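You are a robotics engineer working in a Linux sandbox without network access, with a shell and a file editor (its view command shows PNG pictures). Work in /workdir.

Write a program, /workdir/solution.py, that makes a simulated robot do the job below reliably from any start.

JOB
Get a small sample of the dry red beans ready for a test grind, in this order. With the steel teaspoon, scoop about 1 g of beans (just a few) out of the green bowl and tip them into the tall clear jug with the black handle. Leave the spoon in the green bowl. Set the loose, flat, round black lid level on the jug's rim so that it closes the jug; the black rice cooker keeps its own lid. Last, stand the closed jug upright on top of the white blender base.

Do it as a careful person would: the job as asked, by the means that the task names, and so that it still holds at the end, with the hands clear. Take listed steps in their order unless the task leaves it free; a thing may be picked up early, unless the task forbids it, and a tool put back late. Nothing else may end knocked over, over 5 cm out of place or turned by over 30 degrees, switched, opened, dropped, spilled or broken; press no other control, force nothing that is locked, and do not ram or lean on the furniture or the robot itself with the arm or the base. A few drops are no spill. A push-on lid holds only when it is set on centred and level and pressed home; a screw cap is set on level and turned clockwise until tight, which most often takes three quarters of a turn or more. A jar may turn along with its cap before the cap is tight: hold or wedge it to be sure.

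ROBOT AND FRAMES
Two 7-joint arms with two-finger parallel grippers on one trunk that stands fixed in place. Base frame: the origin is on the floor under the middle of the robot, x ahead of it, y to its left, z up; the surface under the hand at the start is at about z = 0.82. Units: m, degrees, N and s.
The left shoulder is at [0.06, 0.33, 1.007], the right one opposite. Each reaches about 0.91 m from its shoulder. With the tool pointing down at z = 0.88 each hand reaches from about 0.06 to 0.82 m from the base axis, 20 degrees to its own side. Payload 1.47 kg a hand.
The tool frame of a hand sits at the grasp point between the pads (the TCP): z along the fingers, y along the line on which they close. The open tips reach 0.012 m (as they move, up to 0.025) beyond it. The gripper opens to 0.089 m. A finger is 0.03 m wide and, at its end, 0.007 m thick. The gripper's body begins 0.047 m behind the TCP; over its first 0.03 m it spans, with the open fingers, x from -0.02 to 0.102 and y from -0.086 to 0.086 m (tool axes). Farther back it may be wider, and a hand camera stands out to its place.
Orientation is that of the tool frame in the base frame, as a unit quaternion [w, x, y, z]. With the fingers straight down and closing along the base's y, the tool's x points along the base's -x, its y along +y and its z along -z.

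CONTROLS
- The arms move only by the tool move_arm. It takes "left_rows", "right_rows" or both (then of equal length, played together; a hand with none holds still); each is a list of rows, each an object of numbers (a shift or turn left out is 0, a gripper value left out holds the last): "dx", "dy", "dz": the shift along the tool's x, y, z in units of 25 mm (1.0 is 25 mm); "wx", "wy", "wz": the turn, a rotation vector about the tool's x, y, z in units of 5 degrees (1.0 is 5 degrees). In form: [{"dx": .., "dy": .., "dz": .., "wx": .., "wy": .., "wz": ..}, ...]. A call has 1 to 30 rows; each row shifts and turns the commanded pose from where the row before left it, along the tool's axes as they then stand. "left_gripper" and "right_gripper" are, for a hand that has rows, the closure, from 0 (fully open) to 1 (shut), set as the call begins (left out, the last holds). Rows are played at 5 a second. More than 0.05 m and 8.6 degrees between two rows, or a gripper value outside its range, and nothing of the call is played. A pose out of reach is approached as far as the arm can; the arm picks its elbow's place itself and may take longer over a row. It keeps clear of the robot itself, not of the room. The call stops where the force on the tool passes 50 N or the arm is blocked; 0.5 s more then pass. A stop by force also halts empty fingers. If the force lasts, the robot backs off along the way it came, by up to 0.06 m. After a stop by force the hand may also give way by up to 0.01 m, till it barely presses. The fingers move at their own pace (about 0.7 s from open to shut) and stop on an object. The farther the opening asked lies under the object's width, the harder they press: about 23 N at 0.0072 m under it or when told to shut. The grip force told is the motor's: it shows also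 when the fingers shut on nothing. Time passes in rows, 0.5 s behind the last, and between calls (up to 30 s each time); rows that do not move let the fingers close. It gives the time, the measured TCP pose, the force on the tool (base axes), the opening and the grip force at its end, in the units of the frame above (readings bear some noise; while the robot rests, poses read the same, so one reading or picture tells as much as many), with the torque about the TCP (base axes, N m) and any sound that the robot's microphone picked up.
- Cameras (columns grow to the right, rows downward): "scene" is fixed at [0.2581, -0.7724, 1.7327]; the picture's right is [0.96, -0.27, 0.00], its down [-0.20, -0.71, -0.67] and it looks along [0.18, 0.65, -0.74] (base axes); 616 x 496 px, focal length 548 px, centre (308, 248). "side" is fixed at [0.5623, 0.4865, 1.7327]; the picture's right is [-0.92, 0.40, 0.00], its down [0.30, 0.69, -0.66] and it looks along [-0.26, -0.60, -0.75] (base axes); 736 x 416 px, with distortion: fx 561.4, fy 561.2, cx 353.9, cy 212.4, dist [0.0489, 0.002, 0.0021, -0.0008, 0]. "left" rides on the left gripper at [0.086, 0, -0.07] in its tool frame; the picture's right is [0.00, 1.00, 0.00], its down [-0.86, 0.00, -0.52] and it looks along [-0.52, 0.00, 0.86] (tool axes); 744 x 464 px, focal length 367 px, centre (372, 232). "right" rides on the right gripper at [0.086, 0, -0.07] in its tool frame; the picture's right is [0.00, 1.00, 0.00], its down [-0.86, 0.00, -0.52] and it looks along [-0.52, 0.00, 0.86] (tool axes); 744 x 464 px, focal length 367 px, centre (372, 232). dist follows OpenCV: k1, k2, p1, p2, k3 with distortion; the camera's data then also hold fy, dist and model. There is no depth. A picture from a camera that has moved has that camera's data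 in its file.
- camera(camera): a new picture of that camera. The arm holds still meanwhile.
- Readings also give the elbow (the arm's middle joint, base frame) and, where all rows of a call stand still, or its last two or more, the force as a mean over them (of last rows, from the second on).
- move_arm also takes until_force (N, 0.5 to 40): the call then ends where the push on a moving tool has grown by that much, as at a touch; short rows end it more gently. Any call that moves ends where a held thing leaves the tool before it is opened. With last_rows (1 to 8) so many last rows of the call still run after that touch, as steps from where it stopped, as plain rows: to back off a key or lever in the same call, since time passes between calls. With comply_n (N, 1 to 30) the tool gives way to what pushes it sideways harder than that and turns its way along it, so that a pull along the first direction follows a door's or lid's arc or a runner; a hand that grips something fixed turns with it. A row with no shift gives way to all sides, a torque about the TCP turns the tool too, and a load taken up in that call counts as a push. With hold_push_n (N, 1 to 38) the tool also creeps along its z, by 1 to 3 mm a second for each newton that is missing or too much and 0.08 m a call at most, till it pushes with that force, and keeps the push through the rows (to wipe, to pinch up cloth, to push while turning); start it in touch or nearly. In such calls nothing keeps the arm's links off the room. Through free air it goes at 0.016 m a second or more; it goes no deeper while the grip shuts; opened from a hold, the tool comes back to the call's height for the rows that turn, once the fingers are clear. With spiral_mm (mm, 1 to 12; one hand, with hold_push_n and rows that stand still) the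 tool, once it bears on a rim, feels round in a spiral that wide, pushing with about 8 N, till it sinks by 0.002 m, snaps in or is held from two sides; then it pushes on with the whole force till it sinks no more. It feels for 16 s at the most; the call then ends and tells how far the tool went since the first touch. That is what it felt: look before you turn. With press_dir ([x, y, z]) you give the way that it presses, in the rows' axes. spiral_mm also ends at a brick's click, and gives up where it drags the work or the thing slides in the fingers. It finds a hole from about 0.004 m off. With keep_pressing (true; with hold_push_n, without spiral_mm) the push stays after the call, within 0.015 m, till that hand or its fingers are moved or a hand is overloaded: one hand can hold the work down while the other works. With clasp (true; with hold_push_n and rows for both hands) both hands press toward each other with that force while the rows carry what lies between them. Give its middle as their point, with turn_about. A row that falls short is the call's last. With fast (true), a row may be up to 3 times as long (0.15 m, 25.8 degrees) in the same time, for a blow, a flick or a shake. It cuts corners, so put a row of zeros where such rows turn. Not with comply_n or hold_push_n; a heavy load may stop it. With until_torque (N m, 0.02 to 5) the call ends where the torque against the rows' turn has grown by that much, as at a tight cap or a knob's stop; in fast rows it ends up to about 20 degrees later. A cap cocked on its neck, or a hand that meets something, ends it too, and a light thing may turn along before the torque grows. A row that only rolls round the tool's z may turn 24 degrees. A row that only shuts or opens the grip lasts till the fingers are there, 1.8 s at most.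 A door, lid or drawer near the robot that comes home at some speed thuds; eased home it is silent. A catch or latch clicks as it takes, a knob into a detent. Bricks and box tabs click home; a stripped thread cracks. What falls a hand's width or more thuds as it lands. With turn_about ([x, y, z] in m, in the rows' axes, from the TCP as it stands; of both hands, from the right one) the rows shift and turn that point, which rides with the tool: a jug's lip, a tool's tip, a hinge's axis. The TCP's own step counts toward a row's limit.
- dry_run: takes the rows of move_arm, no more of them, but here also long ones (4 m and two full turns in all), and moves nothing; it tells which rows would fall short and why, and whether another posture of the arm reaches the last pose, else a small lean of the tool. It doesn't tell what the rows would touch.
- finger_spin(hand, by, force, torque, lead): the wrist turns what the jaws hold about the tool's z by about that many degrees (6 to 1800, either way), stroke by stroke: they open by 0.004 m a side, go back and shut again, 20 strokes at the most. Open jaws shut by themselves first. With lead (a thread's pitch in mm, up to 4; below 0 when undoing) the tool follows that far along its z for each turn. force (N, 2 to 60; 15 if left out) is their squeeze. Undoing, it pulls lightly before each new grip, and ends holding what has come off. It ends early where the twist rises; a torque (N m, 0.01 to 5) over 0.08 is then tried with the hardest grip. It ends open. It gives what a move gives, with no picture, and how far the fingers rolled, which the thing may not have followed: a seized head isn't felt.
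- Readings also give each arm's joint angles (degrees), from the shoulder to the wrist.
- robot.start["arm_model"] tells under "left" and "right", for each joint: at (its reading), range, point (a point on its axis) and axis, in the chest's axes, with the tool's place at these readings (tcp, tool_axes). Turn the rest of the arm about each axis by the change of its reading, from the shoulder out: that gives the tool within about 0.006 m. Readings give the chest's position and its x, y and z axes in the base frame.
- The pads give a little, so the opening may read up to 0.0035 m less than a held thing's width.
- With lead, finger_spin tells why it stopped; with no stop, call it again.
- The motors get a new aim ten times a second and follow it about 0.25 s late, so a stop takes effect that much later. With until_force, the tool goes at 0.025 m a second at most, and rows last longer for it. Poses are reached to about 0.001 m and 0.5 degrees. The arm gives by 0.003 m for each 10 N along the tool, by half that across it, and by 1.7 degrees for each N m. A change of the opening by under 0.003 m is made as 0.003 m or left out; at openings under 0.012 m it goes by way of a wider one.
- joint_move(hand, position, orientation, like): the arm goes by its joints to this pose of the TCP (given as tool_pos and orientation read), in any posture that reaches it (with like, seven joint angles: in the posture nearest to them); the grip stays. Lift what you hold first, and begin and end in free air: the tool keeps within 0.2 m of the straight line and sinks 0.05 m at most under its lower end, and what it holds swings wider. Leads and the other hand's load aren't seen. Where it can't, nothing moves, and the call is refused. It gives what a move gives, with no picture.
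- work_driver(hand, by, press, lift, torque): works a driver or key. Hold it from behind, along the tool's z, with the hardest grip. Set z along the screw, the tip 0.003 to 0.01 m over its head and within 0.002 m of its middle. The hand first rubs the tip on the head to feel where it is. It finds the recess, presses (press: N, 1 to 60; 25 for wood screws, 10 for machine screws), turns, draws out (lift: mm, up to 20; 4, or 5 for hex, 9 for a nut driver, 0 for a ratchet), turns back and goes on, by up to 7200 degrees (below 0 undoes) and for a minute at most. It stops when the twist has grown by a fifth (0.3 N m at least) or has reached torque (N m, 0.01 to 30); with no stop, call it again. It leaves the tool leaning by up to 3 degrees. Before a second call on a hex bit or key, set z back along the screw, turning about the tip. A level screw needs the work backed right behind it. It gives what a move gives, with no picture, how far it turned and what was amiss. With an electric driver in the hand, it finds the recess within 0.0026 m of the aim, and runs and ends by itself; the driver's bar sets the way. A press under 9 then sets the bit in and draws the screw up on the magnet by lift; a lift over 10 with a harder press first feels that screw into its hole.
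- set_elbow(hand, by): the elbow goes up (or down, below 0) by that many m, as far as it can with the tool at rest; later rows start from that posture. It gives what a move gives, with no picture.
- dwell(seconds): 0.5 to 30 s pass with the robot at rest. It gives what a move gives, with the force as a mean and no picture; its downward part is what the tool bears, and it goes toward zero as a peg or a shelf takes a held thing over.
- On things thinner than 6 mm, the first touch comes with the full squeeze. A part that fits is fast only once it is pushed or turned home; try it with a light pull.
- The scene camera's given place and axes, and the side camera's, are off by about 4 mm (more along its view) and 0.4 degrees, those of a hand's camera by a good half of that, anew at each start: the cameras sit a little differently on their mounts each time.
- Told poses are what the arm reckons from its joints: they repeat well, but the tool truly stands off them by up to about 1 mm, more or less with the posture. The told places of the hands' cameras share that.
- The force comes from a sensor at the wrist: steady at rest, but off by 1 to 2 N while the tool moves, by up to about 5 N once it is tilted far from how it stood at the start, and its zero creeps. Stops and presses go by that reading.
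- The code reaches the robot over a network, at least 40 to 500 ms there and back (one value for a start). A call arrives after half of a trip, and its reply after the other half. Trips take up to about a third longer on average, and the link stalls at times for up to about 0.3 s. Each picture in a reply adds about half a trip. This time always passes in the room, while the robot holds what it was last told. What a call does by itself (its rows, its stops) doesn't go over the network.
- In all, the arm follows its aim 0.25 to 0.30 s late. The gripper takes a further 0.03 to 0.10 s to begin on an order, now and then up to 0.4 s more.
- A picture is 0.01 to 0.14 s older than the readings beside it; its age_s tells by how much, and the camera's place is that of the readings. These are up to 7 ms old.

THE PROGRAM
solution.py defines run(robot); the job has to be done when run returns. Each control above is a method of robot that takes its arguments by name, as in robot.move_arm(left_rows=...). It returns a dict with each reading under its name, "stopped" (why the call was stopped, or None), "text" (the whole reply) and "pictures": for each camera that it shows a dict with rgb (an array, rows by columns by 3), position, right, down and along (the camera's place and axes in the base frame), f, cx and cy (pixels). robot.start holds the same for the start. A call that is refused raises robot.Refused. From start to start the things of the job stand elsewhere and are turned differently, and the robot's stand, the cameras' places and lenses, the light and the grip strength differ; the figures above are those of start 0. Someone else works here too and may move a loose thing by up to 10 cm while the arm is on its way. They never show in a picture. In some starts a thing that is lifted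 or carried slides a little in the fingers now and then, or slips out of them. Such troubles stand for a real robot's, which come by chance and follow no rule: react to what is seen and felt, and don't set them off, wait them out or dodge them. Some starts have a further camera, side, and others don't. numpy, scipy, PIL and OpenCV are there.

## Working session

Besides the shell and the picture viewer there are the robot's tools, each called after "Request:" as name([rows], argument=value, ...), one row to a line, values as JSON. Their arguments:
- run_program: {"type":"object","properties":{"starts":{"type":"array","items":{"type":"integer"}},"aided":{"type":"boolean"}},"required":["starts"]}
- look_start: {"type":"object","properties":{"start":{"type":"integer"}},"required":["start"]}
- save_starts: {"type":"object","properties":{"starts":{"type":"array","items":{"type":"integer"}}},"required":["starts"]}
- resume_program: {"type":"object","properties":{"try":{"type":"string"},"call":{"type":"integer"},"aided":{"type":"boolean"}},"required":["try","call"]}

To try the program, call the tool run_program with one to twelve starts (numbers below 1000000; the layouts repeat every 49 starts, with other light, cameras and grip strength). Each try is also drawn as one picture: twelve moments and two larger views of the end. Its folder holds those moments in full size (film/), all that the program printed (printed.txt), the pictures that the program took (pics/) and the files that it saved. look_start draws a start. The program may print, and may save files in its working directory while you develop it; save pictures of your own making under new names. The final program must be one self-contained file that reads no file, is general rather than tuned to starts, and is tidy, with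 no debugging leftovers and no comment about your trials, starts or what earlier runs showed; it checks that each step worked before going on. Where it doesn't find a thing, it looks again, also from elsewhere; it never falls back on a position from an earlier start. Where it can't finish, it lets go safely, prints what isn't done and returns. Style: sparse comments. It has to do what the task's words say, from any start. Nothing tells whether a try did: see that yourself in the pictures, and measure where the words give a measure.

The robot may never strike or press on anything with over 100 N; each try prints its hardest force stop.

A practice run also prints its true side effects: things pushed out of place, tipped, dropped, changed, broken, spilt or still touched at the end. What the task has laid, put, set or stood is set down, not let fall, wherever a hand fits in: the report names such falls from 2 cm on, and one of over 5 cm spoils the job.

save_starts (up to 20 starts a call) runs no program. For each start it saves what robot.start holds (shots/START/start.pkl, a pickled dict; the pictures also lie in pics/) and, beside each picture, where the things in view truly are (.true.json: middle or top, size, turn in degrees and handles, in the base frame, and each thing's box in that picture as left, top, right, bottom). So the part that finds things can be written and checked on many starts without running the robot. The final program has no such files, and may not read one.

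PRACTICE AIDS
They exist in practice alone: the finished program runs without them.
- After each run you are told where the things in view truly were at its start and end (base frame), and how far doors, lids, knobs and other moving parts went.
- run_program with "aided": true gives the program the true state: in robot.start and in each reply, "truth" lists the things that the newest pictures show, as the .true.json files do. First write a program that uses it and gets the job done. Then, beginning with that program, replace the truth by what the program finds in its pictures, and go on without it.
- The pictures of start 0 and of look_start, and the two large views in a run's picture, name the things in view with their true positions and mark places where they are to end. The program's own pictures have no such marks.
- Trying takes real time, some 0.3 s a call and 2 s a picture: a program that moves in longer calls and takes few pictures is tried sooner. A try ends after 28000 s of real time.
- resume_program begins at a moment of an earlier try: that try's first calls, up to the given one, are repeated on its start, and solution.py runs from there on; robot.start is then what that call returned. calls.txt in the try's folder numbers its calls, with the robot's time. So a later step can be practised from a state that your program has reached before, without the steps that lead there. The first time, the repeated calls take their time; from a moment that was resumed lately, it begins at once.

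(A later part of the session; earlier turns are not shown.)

View /workdir/tmp/m_injug.png

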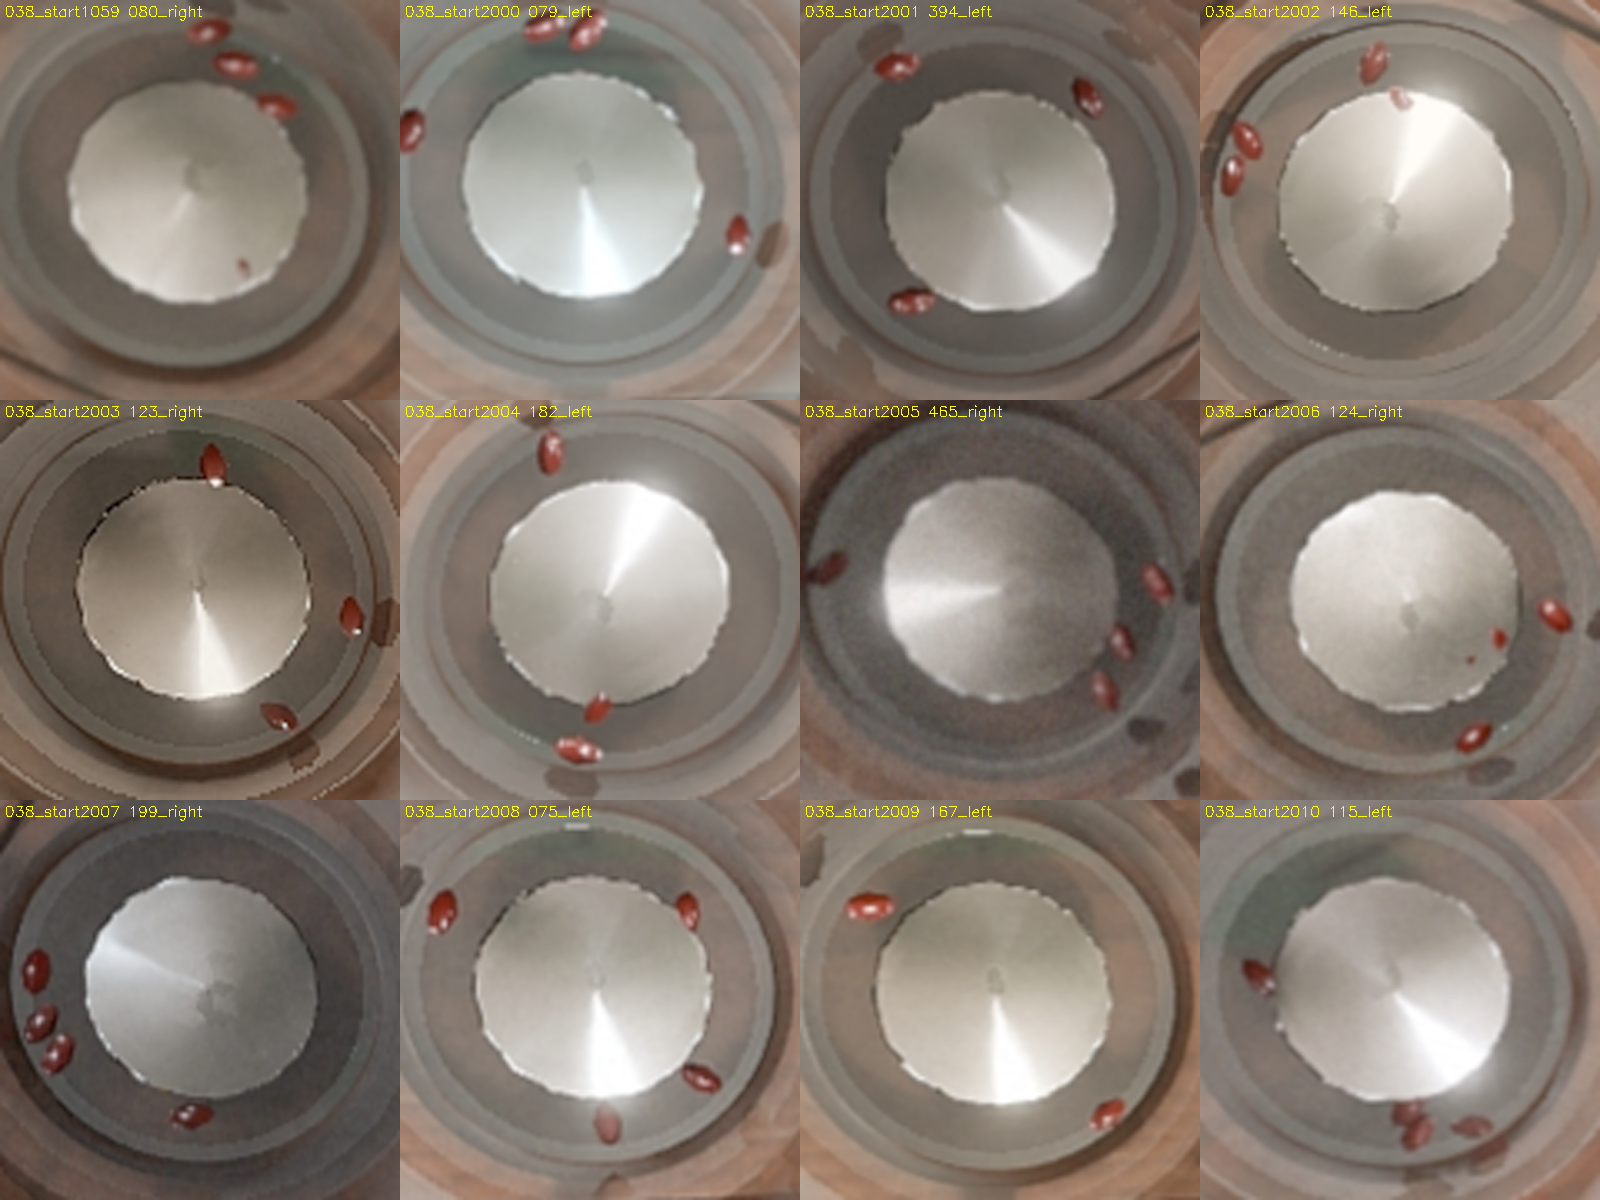

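View /workdir/tmp/m_loads.png

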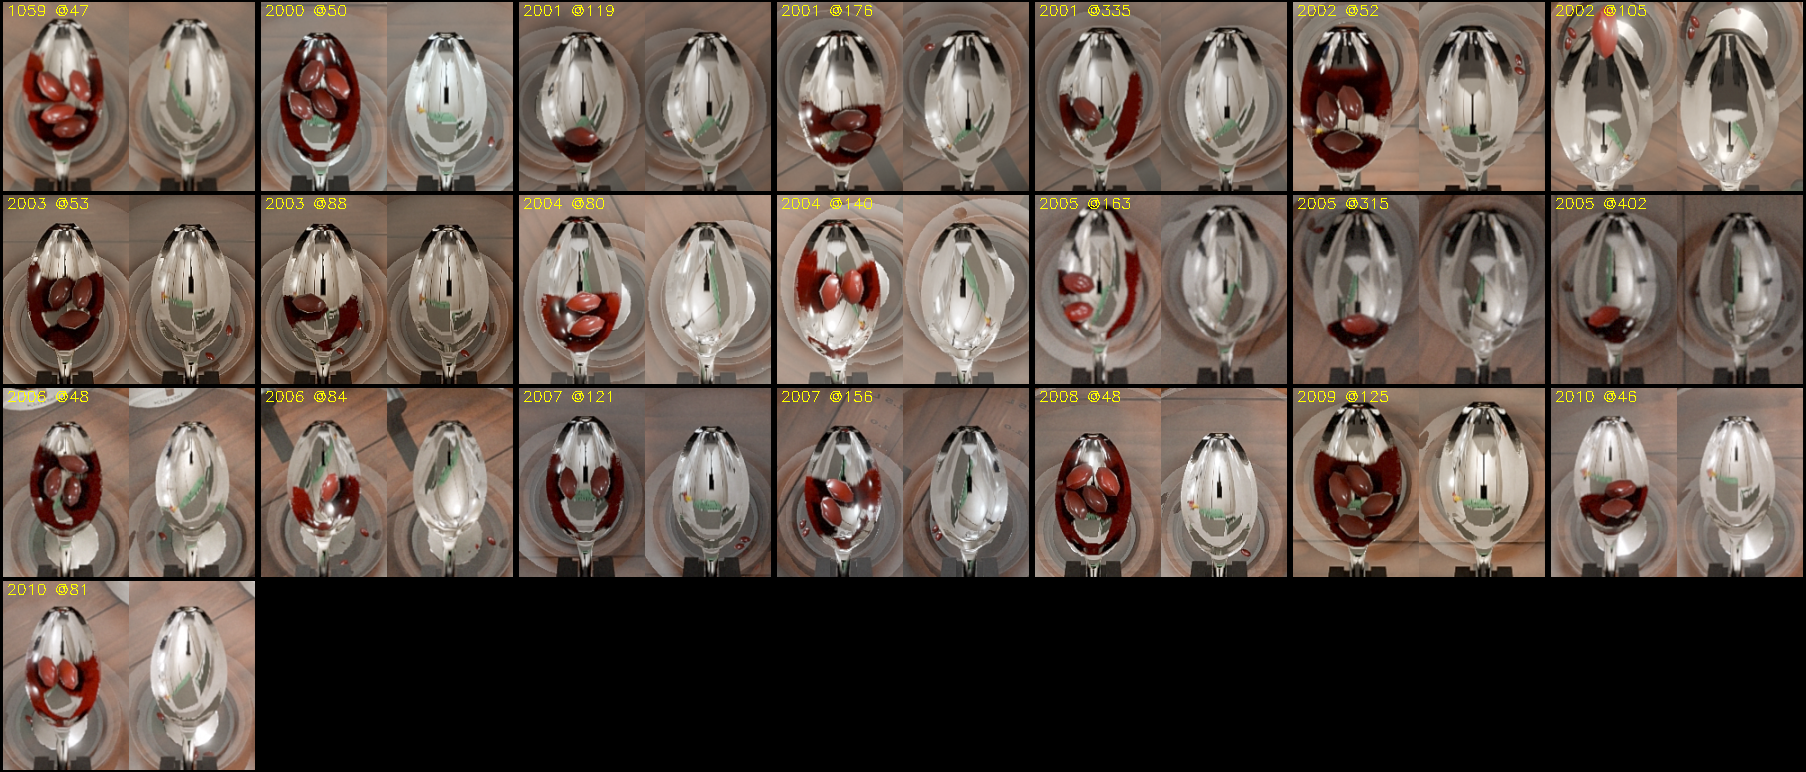

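View /workdir/tmp/m_end.png

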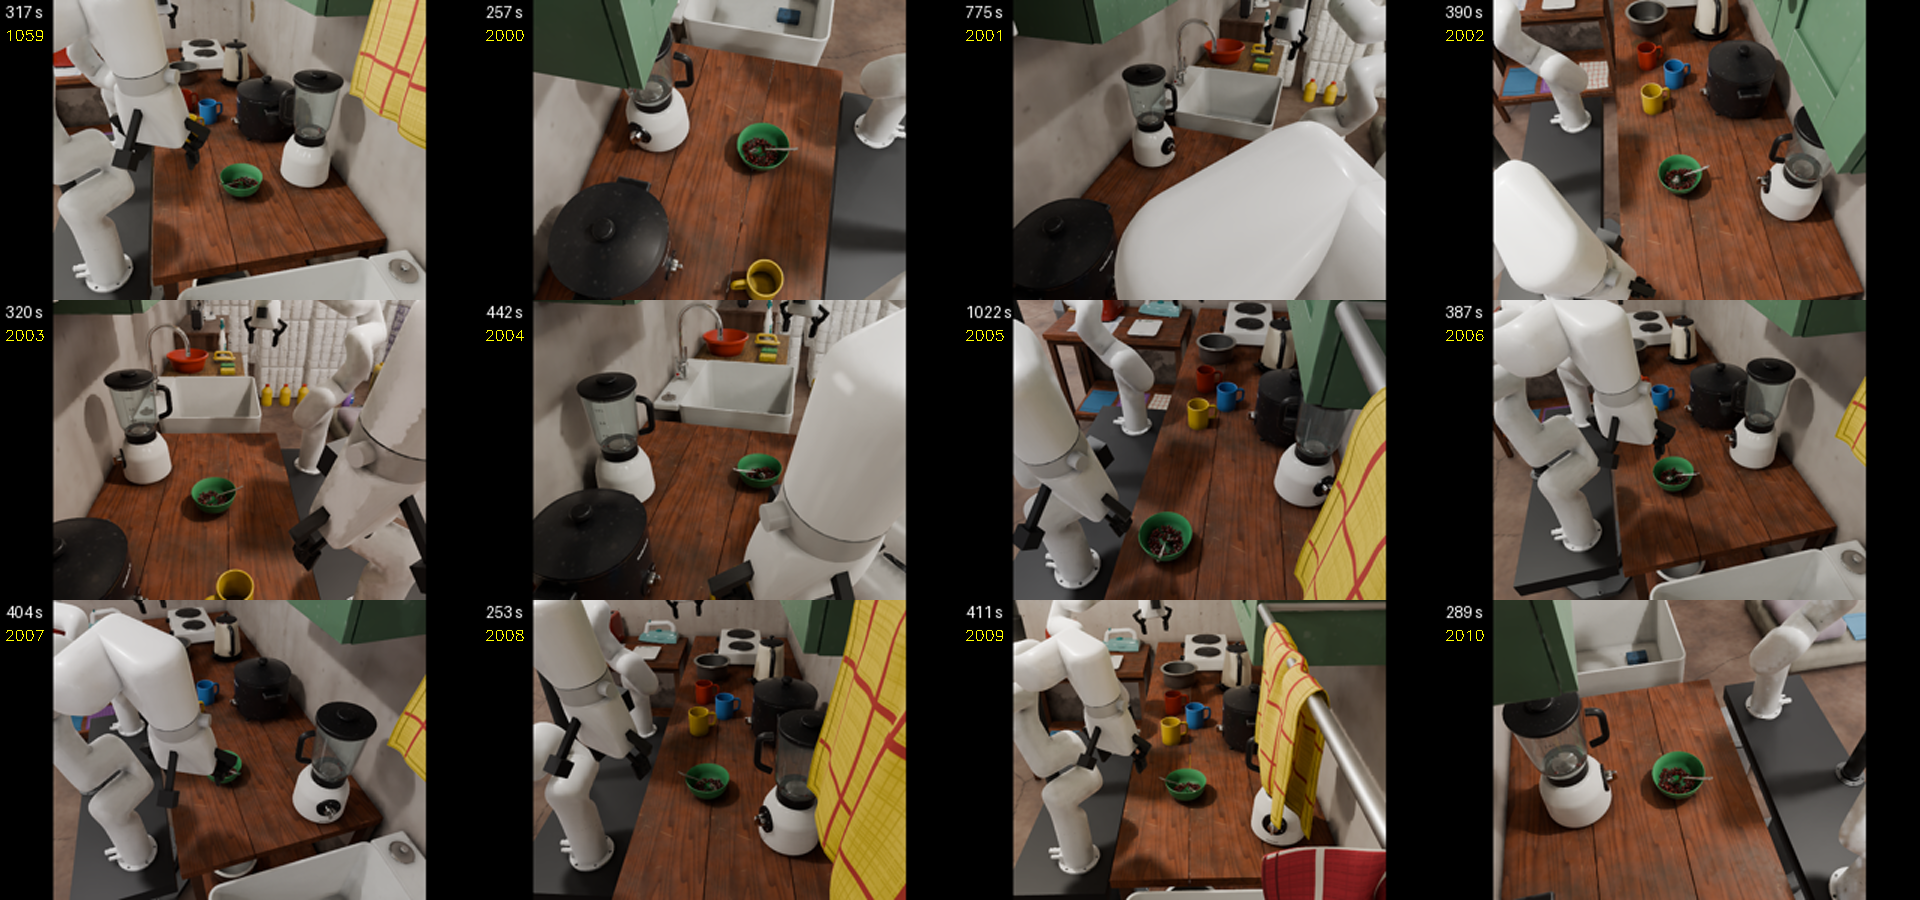

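Request:
run_program(starts=[2011,2012,2016,2019,2023,2029,2032,2033,2036,2037,2038,2041])

```text
start 2011: the program ran to its end; ended at 752 s after 419 calls; force stops 0; side effects: none; picture: runs/039_start2011/film.png
truly, at the start (base frame, m): teaspoon middle [0.256, 0.18, 0.827], turned 0.0 degrees; plastic bowl middle [0.346, 0.04, 0.85], turned 180.0 degrees; blender jug middle [0.401, 0.18, 0.923], turned 180.0 degrees; blender lid middle [0.453, -0.143, 0.839], turned -120.0 degrees; blender middle [0.651, 0.116, 0.895], turned 53.0 degrees; blender drive middle [0.651, 0.116, 0.966], turned to -0.0 degrees (shut 0.0, open 180.0)
truly, at the end (base frame, m): teaspoon middle [0.322, 0.053, 0.864], turned -30.0 degrees; plastic bowl middle [0.348, 0.039, 0.85], turned 180.0 degrees; blender jug middle [0.63, 0.115, 1.073], turned -178.0 degrees; blender lid middle [0.655, 0.116, 1.182], turned -118.0 degrees; blender middle [0.651, 0.116, 0.895], turned 53.0 degrees; plastic mug middle [0.304, 0.396, 0.868], turned 20.0 degrees; plastic mug middle [0.404, 0.526, 0.868], turned 20.0 degrees; plastic mug middle [0.304, 0.656, 0.868], turned 20.0 degrees; rice cooker lid middle [0.619, 0.4, 1.035], turned -90.0 degrees; rice cooker heat dial middle [0.489, 0.4, 0.872], turned to 210.0 degrees (shut 210.0, open 0.0); duster middle [0.55, -0.701, 1.459], its own corners [[0.534, -0.578, 1.355], [0.533, -0.812, 1.371], [0.571, -0.815, 1.355], [0.569, -0.583, 1.372]], 13% lying open
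truly, parts that move: blender drive turns from 0 (shut) to 180 (open) degrees: -0 at the start, -0 to -0 on the way, 0 at the end; rice cooker heat dial turns from 210 (shut) to 0 (open) degrees: 210 at the start, 210 to 210 on the way, 210 at the end; blender speed dial turns from 0 (shut) to 120 (open) degrees: 0 at the start, 0 to 0 on the way, 0 at the end; left food cupboard door turns from 0 (shut) to 108 (open) degrees: 0 at the start, 0 to 0 on the way, 0 at the end
Done, with 4 beans in the jug.

start 2012: the program ran to its end; ended at 271 s after 176 calls; force stops 0; side effects: none; picture: runs/039_start2012/film.png
truly, at the start (base frame, m): teaspoon middle [0.246, 0.162, 0.827], turned -178.0 degrees; plastic bowl middle [0.39, 0.034, 0.85], turned 180.0 degrees; blender jug middle [0.445, 0.174, 0.923], turned 180.0 degrees; blender lid middle [0.26, -0.174, 0.839], turned -9.0 degrees; blender middle [0.583, -0.003, 0.895], turned 90.0 degrees; blender drive middle [0.583, -0.003, 0.966], turned to -0.0 degrees (shut 0.0, open 180.0); blender speed dial middle [0.676, -0.003, 0.905], turned to 0.0 degrees (shut 0.0, open 120.0)
truly, at the end (base frame, m): teaspoon middle [0.405, 0.007, 0.865], turned 120.0 degrees; plastic bowl middle [0.39, 0.034, 0.85], turned 180.0 degrees; blender jug middle [0.559, -0.007, 1.073], turned -179.0 degrees; blender lid middle [0.583, -0.007, 1.182], turned -13.0 degrees; blender middle [0.583, -0.003, 0.895], turned 90.0 degrees; plastic mug middle [0.348, 0.39, 0.868], turned 20.0 degrees; plastic mug middle [0.448, 0.52, 0.868], turned 20.0 degrees; plastic mug middle [0.348, 0.65, 0.868], turned 20.0 degrees; rice cooker heat dial middle [0.533, 0.394, 0.872], turned to 210.0 degrees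 (shut 210.0, open 0.0); rice cooker lid middle [0.663, 0.394, 1.035], turned -90.0 degrees
truly, parts that move: blender drive turns from 0 (shut) to 180 (open) degrees: -0 at the start, -0 to -0 on the way, -0 at the end; blender speed dial turns from 0 (shut) to 120 (open) degrees: 0 at the start, 0 to 0 on the way, 0 at the end; rice cooker heat dial turns from 210 (shut) to 0 (open) degrees: 210 at the start, 210 to 210 on the way, 210 at the end; left food cupboard door turns from 0 (shut) to 108 (open) degrees: 0 at the start, 0 to 0 on the way, 0 at the end
Done, with 4 beans in the jug.

start 2016: the program ran to its end; ended at 1113 s after 608 calls; force stops 0; side effects: none; picture: runs/039_start2016/film.png
truly, at the start (base frame, m): teaspoon middle [0.381, 0.25, 0.827], turned 179.0 degrees; plastic bowl middle [0.272, -0.188, 0.85], turned -126.0 degrees; blender jug middle [0.445, 0.12, 0.923], turned 180.0 degrees; blender lid middle [0.506, -0.221, 0.839], turned 39.0 degrees; blender middle [0.684, 0.038, 0.895], turned -132.0 degrees; rice cooker lid middle [0.663, 0.34, 1.035], turned -90.0 degrees; plastic mug middle [0.348, 0.336, 0.868], turned 20.0 degrees; blender speed dial middle [0.615, 0.099, 0.905], turned to 0.0 degrees (shut 0.0, open 120.0); blender drive middle [0.684, 0.038, 0.966], turned to -0.0 degrees (shut 0.0, open 180.0)
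truly, at the end (base frame, m): teaspoon middle [0.234, -0.185, 0.864], turned 0.0 degrees; plastic bowl middle [0.265, -0.184, 0.85], turned -126.0 degrees; blender jug middle [0.663, 0.038, 1.073], turned 179.0 degrees; blender lid middle [0.687, 0.039, 1.182], turned 39.0 degrees; blender middle [0.684, 0.038, 0.895], turned -132.0 degrees; plastic mug middle [0.348, 0.596, 0.868], turned 20.0 degrees; plastic mug middle [0.348, 0.336, 0.868], turned 20.0 degrees; plastic mug middle [0.448, 0.466, 0.868], turned 20.0 degrees; duster middle [0.55, -0.701, 1.459], its own corners [[0.534, -0.578, 1.355], [0.533, -0.812, 1.371], [0.571, -0.815, 1.355], [0.569, -0.583, 1.372]], 13% lying open
truly, parts that move: blender speed dial turns from 0 (shut) to 120 (open) degrees: 0 at the start, 0 to 0 on the way, 0 at the end; blender drive turns from 0 (shut) to 180 (open) degrees: -0 at the start, -0 to -0 on the way, -0 at the end; rice cooker heat dial turns from 210 (shut) to 0 (open) degrees: 210 at the start, 210 to 210 on the way, 210 at the end
Done, with 5 beans in the jug.

start 2019: the program ran to its end; ended at 598 s after 340 calls; force stops 0; side effects: none; picture: runs/039_start2019/film.png
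truly, at the start (base frame, m): teaspoon middle [0.31, 0.12, 0.827], turned 160.0 degrees; plastic bowl middle [0.308, -0.013, 0.85], turned -180.0 degrees; blender jug middle [0.508, 0.056, 0.923], turned -86.0 degrees; blender lid middle [0.459, -0.221, 0.839], turned 74.0 degrees; blender middle [0.789, -0.039, 0.895], turned 173.0 degrees; plastic mug middle [0.398, 0.308, 0.868], turned 20.0 degrees; rice cooker lid middle [0.713, 0.312, 1.035], turned -90.0 degrees; rice cooker heat dial middle [0.583, 0.312, 0.872], turned to 210.0 degrees (shut 210.0, open 0.0)
truly, at the end (base frame, m): teaspoon middle [0.335, 0.001, 0.865], turned -151.0 degrees; plastic bowl middle [0.306, -0.014, 0.85], turned -179.0 degrees; blender jug middle [0.779, -0.059, 1.073], turned -120.0 degrees; blender lid middle [0.792, -0.035, 1.182], turned 41.0 degrees; blender middle [0.789, -0.039, 0.895], turned 173.0 degrees; plastic mug middle [0.398, 0.568, 0.868], turned 20.0 degrees; plastic mug middle [0.398, 0.308, 0.868], turned 20.0 degrees; plastic mug middle [0.498, 0.438, 0.868], turned 20.0 degrees
truly, parts that move: rice cooker heat dial turns from 210 (shut) to 0 (open) degrees: 210 at the start, 210 to 210 on the way, 210 at the end; blender drive turns from 0 (shut) to 180 (open) degrees: -0 at the start, -0 to -0 on the way, -0 at the end; blender speed dial turns from 0 (shut) to 120 (open) degrees: 0 at the start, 0 to 0 on the way, 0 at the end; kettle lid turns from 0 (shut) to 82 (open) degrees: -0 at the start, -0 to -0 on the way, -0 at the end; right food cupboard door turns from 0 (shut) to 108 (open) degrees: 0 at the start, 0 to 0 on the way, 0 at the end
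Done, with 4 beans in the jug.

start 2023: the program ran to its end; ended at 869 s after 526 calls; force stops 0; side effects: none; picture: runs/039_start2023/film.png
truly, at the start (base frame, m): teaspoon middle [0.297, 0.074, 0.827], turned -159.0 degrees; plastic bowl middle [0.509, -0.154, 0.85], turned 81.0 degrees; blender jug middle [0.492, 0.168, 0.923], turned -9.0 degrees; blender lid middle [0.275, -0.34, 0.839], turned 23.0 degrees; blender middle [0.719, 0.047, 0.895], turned 98.0 degrees; plastic mug middle [0.412, 0.346, 0.868], turned 20.0 degrees
truly, at the end (base frame, m): teaspoon middle [0.495, -0.17, 0.864], turned 60.0 degrees; plastic bowl middle [0.51, -0.144, 0.85], turned 80.0 degrees; blender jug middle [0.721, 0.017, 1.073], turned -78.0 degrees; blender lid middle [0.718, 0.043, 1.182], turned -66.0 degrees; blender middle [0.719, 0.047, 0.895], turned 98.0 degrees; plastic mug middle [0.412, 0.606, 0.868], turned 20.0 degrees; plastic mug middle [0.412, 0.346, 0.868], turned 20.0 degrees; plastic mug middle [0.512, 0.476, 0.868], turned 20.0 degrees
truly, parts that move: blender drive turns from 0 (shut) to 180 (open) degrees: -0 at the start, -0 to -0 on the way, 0 at the end; rice cooker heat dial turns from 210 (shut) to 0 (open) degrees: 210 at the start, 210 to 210 on the way, 210 at the end; blender speed dial turns from 0 (shut) to 120 (open) degrees: 0 at the start, 0 to 0 on the way, 0 at the end
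Done, with 4 beans in the jug.

start 2029: the program ran to its end; ended at 332 s after 194 calls; force stops 0; side effects: none; picture: runs/039_start2029/film.png
truly, at the start (base frame, m): teaspoon middle [0.392, 0.29, 0.827], turned 95.0 degrees; plastic bowl middle [0.54, 0.108, 0.85], turned 180.0 degrees; blender jug middle [0.595, 0.248, 0.923], turned 180.0 degrees; blender lid middle [0.478, -0.269, 0.839], turned 149.0 degrees; blender middle [0.774, -0.072, 0.895], turned -60.0 degrees
truly, at the end (base frame, m): teaspoon middle [0.508, 0.107, 0.865], turned 0.0 degrees; plastic bowl middle [0.54, 0.108, 0.85], turned 180.0 degrees; blender jug middle [0.751, -0.076, 1.073], turned -179.0 degrees; blender lid middle [0.775, -0.076, 1.182], turned -149.0 degrees; blender middle [0.774, -0.072, 0.895], turned -60.0 degrees; plastic mug middle [0.498, 0.464, 0.868], turned 20.0 degrees
truly, parts that move: rice cooker heat dial turns from 210 (shut) to 0 (open) degrees: 210 at the start, 210 to 210 on the way, 210 at the end; blender drive turns from 0 (shut) to 180 (open) degrees: -0 at the start, -0 to -0 on the way, -0 at the end; blender speed dial turns from 0 (shut) to 120 (open) degrees: 0 at the start, 0 to 0 on the way, 0 at the end
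Done, with 4 beans in the jug.

start 2032: the program ran to its end; ended at 326 s after 199 calls; force stops 0; side effects: none; picture: runs/039_start2032/film.png
truly, at the start (base frame, m): teaspoon middle [0.275, 0.158, 0.827], turned 91.0 degrees; plastic bowl middle [0.256, -0.061, 0.85], turned -3.0 degrees; blender jug middle [0.482, 0.044, 0.923], turned 105.0 degrees; blender lid middle [0.43, -0.248, 0.839], turned -14.0 degrees; blender middle [0.675, -0.22, 0.895], turned 46.0 degrees; blender drive middle [0.675, -0.22, 0.966], turned to -0.0 degrees (shut 0.0, open 180.0); plastic mug middle [0.388, 0.296, 0.868], turned 20.0 degrees
truly, at the end (base frame, m): teaspoon middle [0.242, -0.036, 0.864], turned -59.0 degrees; plastic bowl middle [0.256, -0.062, 0.85], turned -3.0 degrees; blender jug middle [0.668, -0.197, 1.073], turned 107.0 degrees; blender lid middle [0.675, -0.221, 1.182], turned -12.0 degrees; blender middle [0.675, -0.22, 0.895], turned 46.0 degrees; plastic mug middle [0.388, 0.556, 0.868], turned 20.0 degrees; plastic mug middle [0.488, 0.426, 0.868], turned 20.0 degrees; plastic mug middle [0.388, 0.296, 0.868], turned 20.0 degrees
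truly, parts that move: blender drive turns from 0 (shut) to 180 (open) degrees: -0 at the start, -0 to -0 on the way, 0 at the end; rice cooker heat dial turns from 210 (shut) to 0 (open) degrees: 210 at the start, 210 to 210 on the way, 210 at the end; blender speed dial turns from 0 (shut) to 120 (open) degrees: 0 at the start, 0 to 0 on the way, 0 at the end; right food cupboard door turns from 0 (shut) to 108 (open) degrees: 0 at the start, 0 to 0 on the way, 0 at the end
Done, with 4 beans in the jug.

start 2033: the program ran to its end; ended at 646 s after 425 calls; force stops 0; side effects: none; picture: runs/039_start2033/film.png
truly, at the start (base frame, m): teaspoon middle [0.282, 0.161, 0.827], turned 74.0 degrees; plastic bowl middle [0.44, -0.05, 0.85], turned 180.0 degrees; blender jug middle [0.495, 0.09, 0.923], turned 180.0 degrees; blender lid middle [0.515, -0.239, 0.839], turned 164.0 degrees; blender middle [0.769, -0.121, 0.895], turned -36.0 degrees
truly, at the end (base frame, m): teaspoon middle [0.415, -0.035, 0.864], turned -30.0 degrees; plastic bowl middle [0.44, -0.05, 0.85], turned 180.0 degrees; blender jug middle [0.747, -0.116, 1.073], turned 177.0 degrees; blender lid middle [0.772, -0.119, 1.182], turned 162.0 degrees; blender middle [0.769, -0.121, 0.895], turned -36.0 degrees; plastic mug middle [0.398, 0.566, 0.868], turned 20.0 degrees; plastic mug middle [0.398, 0.306, 0.868], turned 20.0 degrees; plastic mug middle [0.498, 0.436, 0.868], turned 20.0 degrees
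truly, parts that move: rice cooker heat dial turns from 210 (shut) to 0 (open) degrees: 210 at the start, 210 to 210 on the way, 210 at the end; blender speed dial turns from 0 (shut) to 120 (open) degrees: 0 at the start, 0 to 0 on the way, 0 at the end; blender drive turns from 0 (shut) to 180 (open) degrees: -0 at the start, -0 to -0 on the way, 0 at the end; kettle switch turns from 0 (shut) to 14 (open) degrees: 0 at the start, 0 to 0 on the way, 0 at the end; kettle lid turns from 0 (shut) to 82 (open) degrees: -0 at the start, -0 to -0 on the way, -0 at the end; right food cupboard door turns from 0 (shut) to 108 (open) degrees: 0 at the start, 0 to 0 on the way, 0 at the end
Done, with 4 beans in the jug.

start 2036: the program ran to its end; ended at 258 s after 174 calls; force stops 0; side effects: none; picture: runs/039_start2036/film.png
truly, at the start (base frame, m): teaspoon middle [0.282, 0.214, 0.827], turned -74.0 degrees; plastic bowl middle [0.332, -0.044, 0.85], turned 60.0 degrees; blender jug middle [0.462, 0.198, 0.923], turned 112.0 degrees; blender lid middle [0.33, -0.32, 0.839], turned 70.0 degrees; blender middle [0.657, -0.115, 0.895], turned -126.0 degrees; plastic mug middle [0.384, 0.396, 0.868], turned 20.0 degrees
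truly, at the end (base frame, m): teaspoon middle [0.3, -0.044, 0.865], turned 0.0 degrees; plastic bowl middle [0.332, -0.044, 0.85], turned 60.0 degrees; blender jug middle [0.648, -0.096, 1.073], turned 113.0 degrees; blender lid middle [0.658, -0.121, 1.182], turned 70.0 degrees; blender middle [0.657, -0.115, 0.895], turned -126.0 degrees; plastic mug middle [0.384, 0.396, 0.868], turned 20.0 degrees; plastic mug middle [0.384, 0.656, 0.868], turned 20.0 degrees; plastic mug middle [0.484, 0.526, 0.868], turned 20.0 degrees; duster middle [0.55, -0.701, 1.459], its own corners [[0.534, -0.578, 1.355], [0.533, -0.812, 1.371], [0.571, -0.815, 1.355], [0.569, -0.583, 1.372]], 13% lying open
truly, parts that move: rice cooker heat dial turns from 210 (shut) to 0 (open) degrees: 210 at the start, 210 to 210 on the way, 210 at the end; blender speed dial turns from 0 (shut) to 120 (open) degrees: 0 at the start, 0 to 0 on the way, 0 at the end; blender drive turns from 0 (shut) to 180 (open) degrees: -0 at the start, -0 to -0 on the way, -0 at the end; left food cupboard door turns from 0 (shut) to 108 (open) degrees: 0 at the start, 0 to 0 on the way, 0 at the end
Done, with 4 beans in the jug.

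start 2037: the program ran to its end; ended at 699 s after 291 calls; force stops 0; side effects: teaspoon was dropped, not set down; picture: runs/039_start2037/film.png
truly, at the start (base frame, m): teaspoon middle [0.268, 0.08, 0.827], turned 65.0 degrees; plastic bowl middle [0.44, -0.131, 0.85], turned 180.0 degrees; blender jug middle [0.495, 0.009, 0.923], turned 180.0 degrees; blender lid middle [0.5, -0.414, 0.839], turned 91.0 degrees; blender middle [0.741, -0.358, 0.895], turned 158.0 degrees; plastic mug middle [0.398, 0.225, 0.868], turned 20.0 degrees; rice cooker lid middle [0.713, 0.229, 1.035], turned -90.0 degrees; rice cooker heat dial middle [0.583, 0.229, 0.872], turned to 210.0 degrees (shut 210.0, open 0.0); plastic mug middle [0.498, 0.355, 0.868], turned 20.0 degrees
truly, at the end (base frame, m): teaspoon middle [0.083, -0.136, 0.054], turned 16.0 degrees; plastic bowl middle [0.44, -0.131, 0.85], turned 180.0 degrees; blender jug middle [0.495, 0.009, 0.923], turned 180.0 degrees; blender lid middle [0.5, -0.414, 0.839], turned 91.0 degrees; blender middle [0.741, -0.358, 0.895], turned 158.0 degrees; plastic mug middle [0.398, 0.485, 0.868], turned 20.0 degrees; plastic mug middle [0.498, 0.355, 0.868], turned 20.0 degrees
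truly, parts that move: rice cooker heat dial turns from 210 (shut) to 0 (open) degrees: 210 at the start, 210 to 210 on the way, 210 at the end; blender drive turns from 0 (shut) to 180 (open) degrees: -0 at the start, -0 to -0 on the way, -0 at the end; kettle lid turns from 0 (shut) to 82 (open) degrees: -0 at the start, -0 to -0 on the way, -0 at the end; kettle switch turns from 0 (shut) to 14 (open) degrees: 0 at the start, 0 to 0 on the way, 0 at the end; tap spout turns from 0 (shut) to 60 (open) degrees: 0 at the start, 0 to 0 on the way, 0 at the end; blender speed dial turns from 0 (shut) to 120 (open) degrees: 0 at the start, 0 to 0 on the way, 0 at the end; right food cupboard door turns from 0 (shut) to 108 (open) degrees: 0 at the start, 0 to 0 on the way, 0 at the end
While stopping: cannot find the spoon
Stopped: the spoon is not where it was. Not done: tipping the beans into the jug, leaving the spoon in the bowl, closing the jug, standing the jug on the base, moving the hands clear.

start 2038: the program ran to its end; ended at 363 s after 239 calls; force stops 0; side effects: none; picture: runs/039_start2038/film.png
truly, at the start (base frame, m): teaspoon middle [0.296, 0.207, 0.827], turned -140.0 degrees; plastic bowl middle [0.508, -0.06, 0.85], turned 180.0 degrees; blender jug middle [0.554, 0.147, 0.923], turned 1.0 degrees; blender lid middle [0.416, -0.324, 0.839], turned 132.0 degrees; blender middle [0.802, 0.01, 0.895], turned 34.0 degrees
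truly, at the end (base frame, m): teaspoon middle [0.494, -0.088, 0.865], turned 60.0 degrees; plastic bowl middle [0.508, -0.06, 0.85], turned 180.0 degrees; blender jug middle [0.795, -0.013, 1.073], turned -106.0 degrees; blender lid middle [0.803, 0.013, 1.182], turned 24.0 degrees; blender middle [0.802, 0.01, 0.895], turned 34.0 degrees; plastic mug middle [0.466, 0.556, 0.868], turned 20.0 degrees; plastic mug middle [0.466, 0.296, 0.868], turned 20.0 degrees
truly, parts that move: rice cooker heat dial turns from 210 (shut) to 0 (open) degrees: 210 at the start, 210 to 210 on the way, 210 at the end; blender drive turns from 0 (shut) to 180 (open) degrees: -0 at the start, -0 to -0 on the way, 0 at the end; blender speed dial turns from 0 (shut) to 120 (open) degrees: 0 at the start, 0 to 0 on the way, 0 at the end; left food cupboard door turns from 0 (shut) to 108 (open) degrees: 0 at the start, 0 to 0 on the way, 0 at the end
Done, with 4 beans in the jug.

start 2041: the program ran to its end; ended at 670 s after 424 calls; force stops 0; side effects: none; picture: runs/039_start2041/film.png
truly, at the start (base frame, m): teaspoon middle [0.283, 0.268, 0.827], turned 108.0 degrees; plastic bowl middle [0.39, 0.101, 0.85], turned 180.0 degrees; blender jug middle [0.445, 0.241, 0.923], turned -180.0 degrees; blender lid middle [0.364, -0.12, 0.839], turned 102.0 degrees; blender middle [0.687, -0.031, 0.895], turned 82.0 degrees; plastic mug middle [0.348, 0.457, 0.868], turned 20.0 degrees
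truly, at the end (base frame, m): teaspoon middle [0.36, 0.1, 0.864], turned 0.0 degrees; plastic bowl middle [0.392, 0.102, 0.85], turned -179.0 degrees; blender jug middle [0.662, -0.03, 1.073], turned 177.0 degrees; blender lid middle [0.688, -0.033, 1.182], turned 98.0 degrees; blender middle [0.687, -0.031, 0.895], turned 82.0 degrees; plastic mug middle [0.348, 0.457, 0.868], turned 20.0 degrees; plastic mug middle [0.448, 0.587, 0.868], turned 20.0 degrees; duster middle [0.55, -0.701, 1.459], its own corners [[0.534, -0.578, 1.355], [0.534, -0.812, 1.371], [0.571, -0.815, 1.355], [0.569, -0.583, 1.372]], 13% lying open; plastic mug middle [0.348, 0.717, 0.868], turned 20.0 degrees; rice cooker heat dial middle [0.533, 0.461, 0.872], turned to 210.0 degrees (shut 210.0, open 0.0); rice cooker lid middle [0.663, 0.461, 1.035], turned -90.0 degrees
truly, parts that move: rice cooker heat dial turns from 210 (shut) to 0 (open) degrees: 210 at the start, 210 to 210 on the way, 210 at the end; blender drive turns from 0 (shut) to 180 (open) degrees: -0 at the start, -0 to -0 on the way, -0 at the end; blender speed dial turns from 0 (shut) to 120 (open) degrees: 0 at the start, 0 to 0 on the way, 0 at the end; right food cupboard door turns from 0 (shut) to 108 (open) degrees: 0 at the start, 0 to 0 on the way, 0 at the end
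Done, with 4 beans in the jug.
```

```bash
cd /workdir; cmp solution.py tmp/solution_038.py && echo same; ls runs | tail -30; ls runs/039_start2037 runs/039_start2037/film; cat runs/039_start2037/printed.txt; wc -l runs/039_start2037/calls.txt
```

```text
same
037_start1063
037_start1064
037_start1065
037_start1066
037_start1067
037_start1068
038_start1059
038_start2000
038_start2001
038_start2002
038_start2003
038_start2004
038_start2005
038_start2006
038_start2007
038_start2008
038_start2009
038_start2010
039_start2011
039_start2012
039_start2016
039_start2019
039_start2023
039_start2029
039_start2032
039_start2033
039_start2036
039_start2037
039_start2038
039_start2041
runs/039_start2037:
calls.txt
film
film.png
pics
printed.txt
solution.py

runs/039_start2037/film:
00_0s.png
01_26s.png
02_62s.png
03_91s.png
04_116s.png
05_166s.png
06_208s.png
07_295s.png
08_373s.png
09_470s.png
10_647s.png
11_699s.png
While stopping: cannot find the spoon
Stopped: the spoon is not where it was. Not done: tipping the beans into the jug, leaving the spoon in the bowl, closing the jug, standing the jug on the base, moving the hands clear.
291 runs/039_start2037/calls.txt
```

View /workdir/runs/039_start2037/film.png

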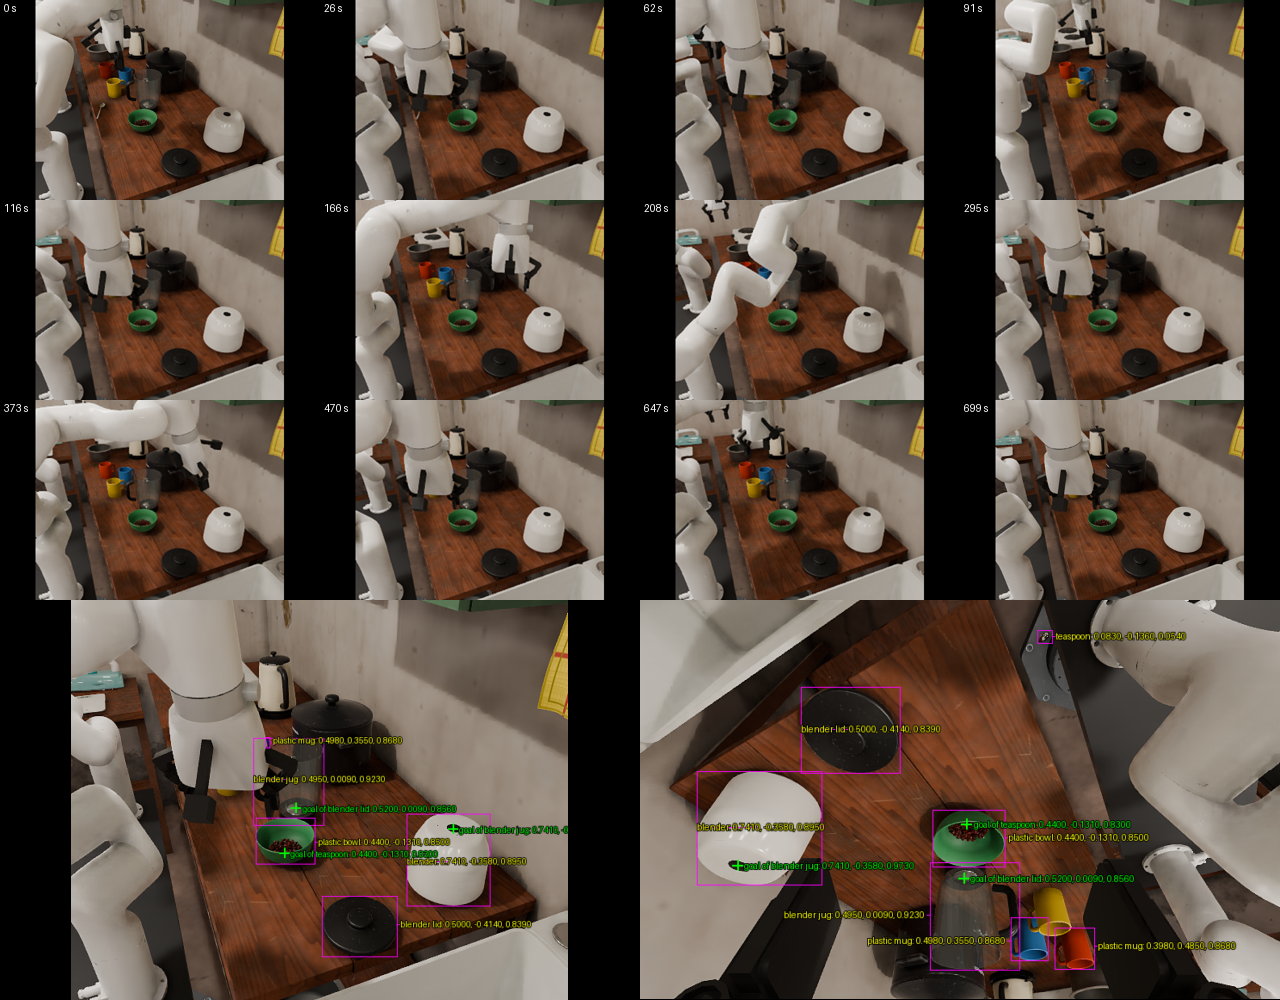

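```bash
cd /workdir; cut -c1-260 runs/039_start2037/calls.txt | sed -n 1,70p; ls runs/039_start2037/pics | head -80
```

```text
1 5.2 s joint_move
2 10.2 s joint_move
3 10.3 s camera
4 10.5 s camera
5 18.9 s move_arm
6 21.2 s joint_move
7 21.3 s camera
8 21.6 s camera
9 26.1 s move_arm
10 26.2 s camera
11 26.4 s camera
12 30.0 s move_arm
13 30.1 s camera
14 30.4 s camera
15 33.9 s move_arm
16 34.0 s camera
17 37.4 s move_arm
18 39.7 s move_arm
19 40.9 s move_arm
20 42.6 s move_arm
21 42.7 s camera
22 45.2 s move_arm
23 46.2 s move_arm
24 46.3 s camera
25 47.9 s move_arm
26 50.0 s move_arm
27 51.2 s dwell
28 52.3 s move_arm
29 55.1 s move_arm
30 55.2 s camera
31 56.4 s camera
32 61.5 s joint_move
33 61.6 s camera
34 65.5 s move_arm
35 65.6 s camera
36 69.5 s move_arm
37 69.6 s camera
38 74.7 s joint_move
39 74.8 s camera
40 80.0 s joint_move
41 81.5 s move_arm
42 83.3 s move_arm
43 83.4 s camera
44 90.9 s joint_move
45 91.0 s camera
46 97.0 s joint_move
47 99.5 s move_arm
48 99.6 s camera
49 103.1 s move_arm
50 104.6 s move_arm
51 104.7 s camera
52 105.8 s camera
53 107.1 s camera
54 109.8 s move_arm
55 112.1 s move_arm
56 112.2 s camera
57 115.9 s move_arm
58 118.7 s move_arm
59 118.8 s camera
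60 122.7 s move_arm
61 125.8 s joint_move
62 125.8 s camera
63 130.2 s joint_move
64 133.3 s joint_move
65 133.4 s camera
66 138.4 s joint_move
67 140.5 s move_arm
68 140.6 s camera
69 143.4 s move_arm
70 143.5 s camera
000_left.json
000_left.png
000_right.json
000_right.png
000_scene.json
000_scene.png
000_side.json
000_side.png
004_left.json
004_left.png
006_right.json
006_right.png
010_left.json
010_left.png
011_right.json
011_right.png
014_left.json
014_left.png
015_right.json
015_right.png
017_left.json
017_left.png
018_right.json
018_right.png
021_left.json
021_left.png
027_left.json
027_left.png
031_left.json
031_left.png
038_left.json
038_left.png
039_right.json
039_right.png
043_left.json
043_left.png
045_left.json
045_left.png
048_left.json
048_left.png
051_left.json
051_left.png
056_right.json
056_right.png
059_right.json
059_right.png
063_left.json
063_left.png
067_right.json
067_right.png
068_left.json
068_left.png
069_right.json
069_right.png
073_left.json
073_left.png
077_right.json
077_right.png
081_left.json
081_left.png
085_left.json
085_left.png
089_right.json
089_right.png
091_right.json
091_right.png
098_left.json
098_left.png
102_right.json
102_right.png
103_left.json
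103_left.png
104_right.json
104_right.png
107_left.json
107_left.png
111_right.json
111_right.png
114_right.json
114_right.png
```

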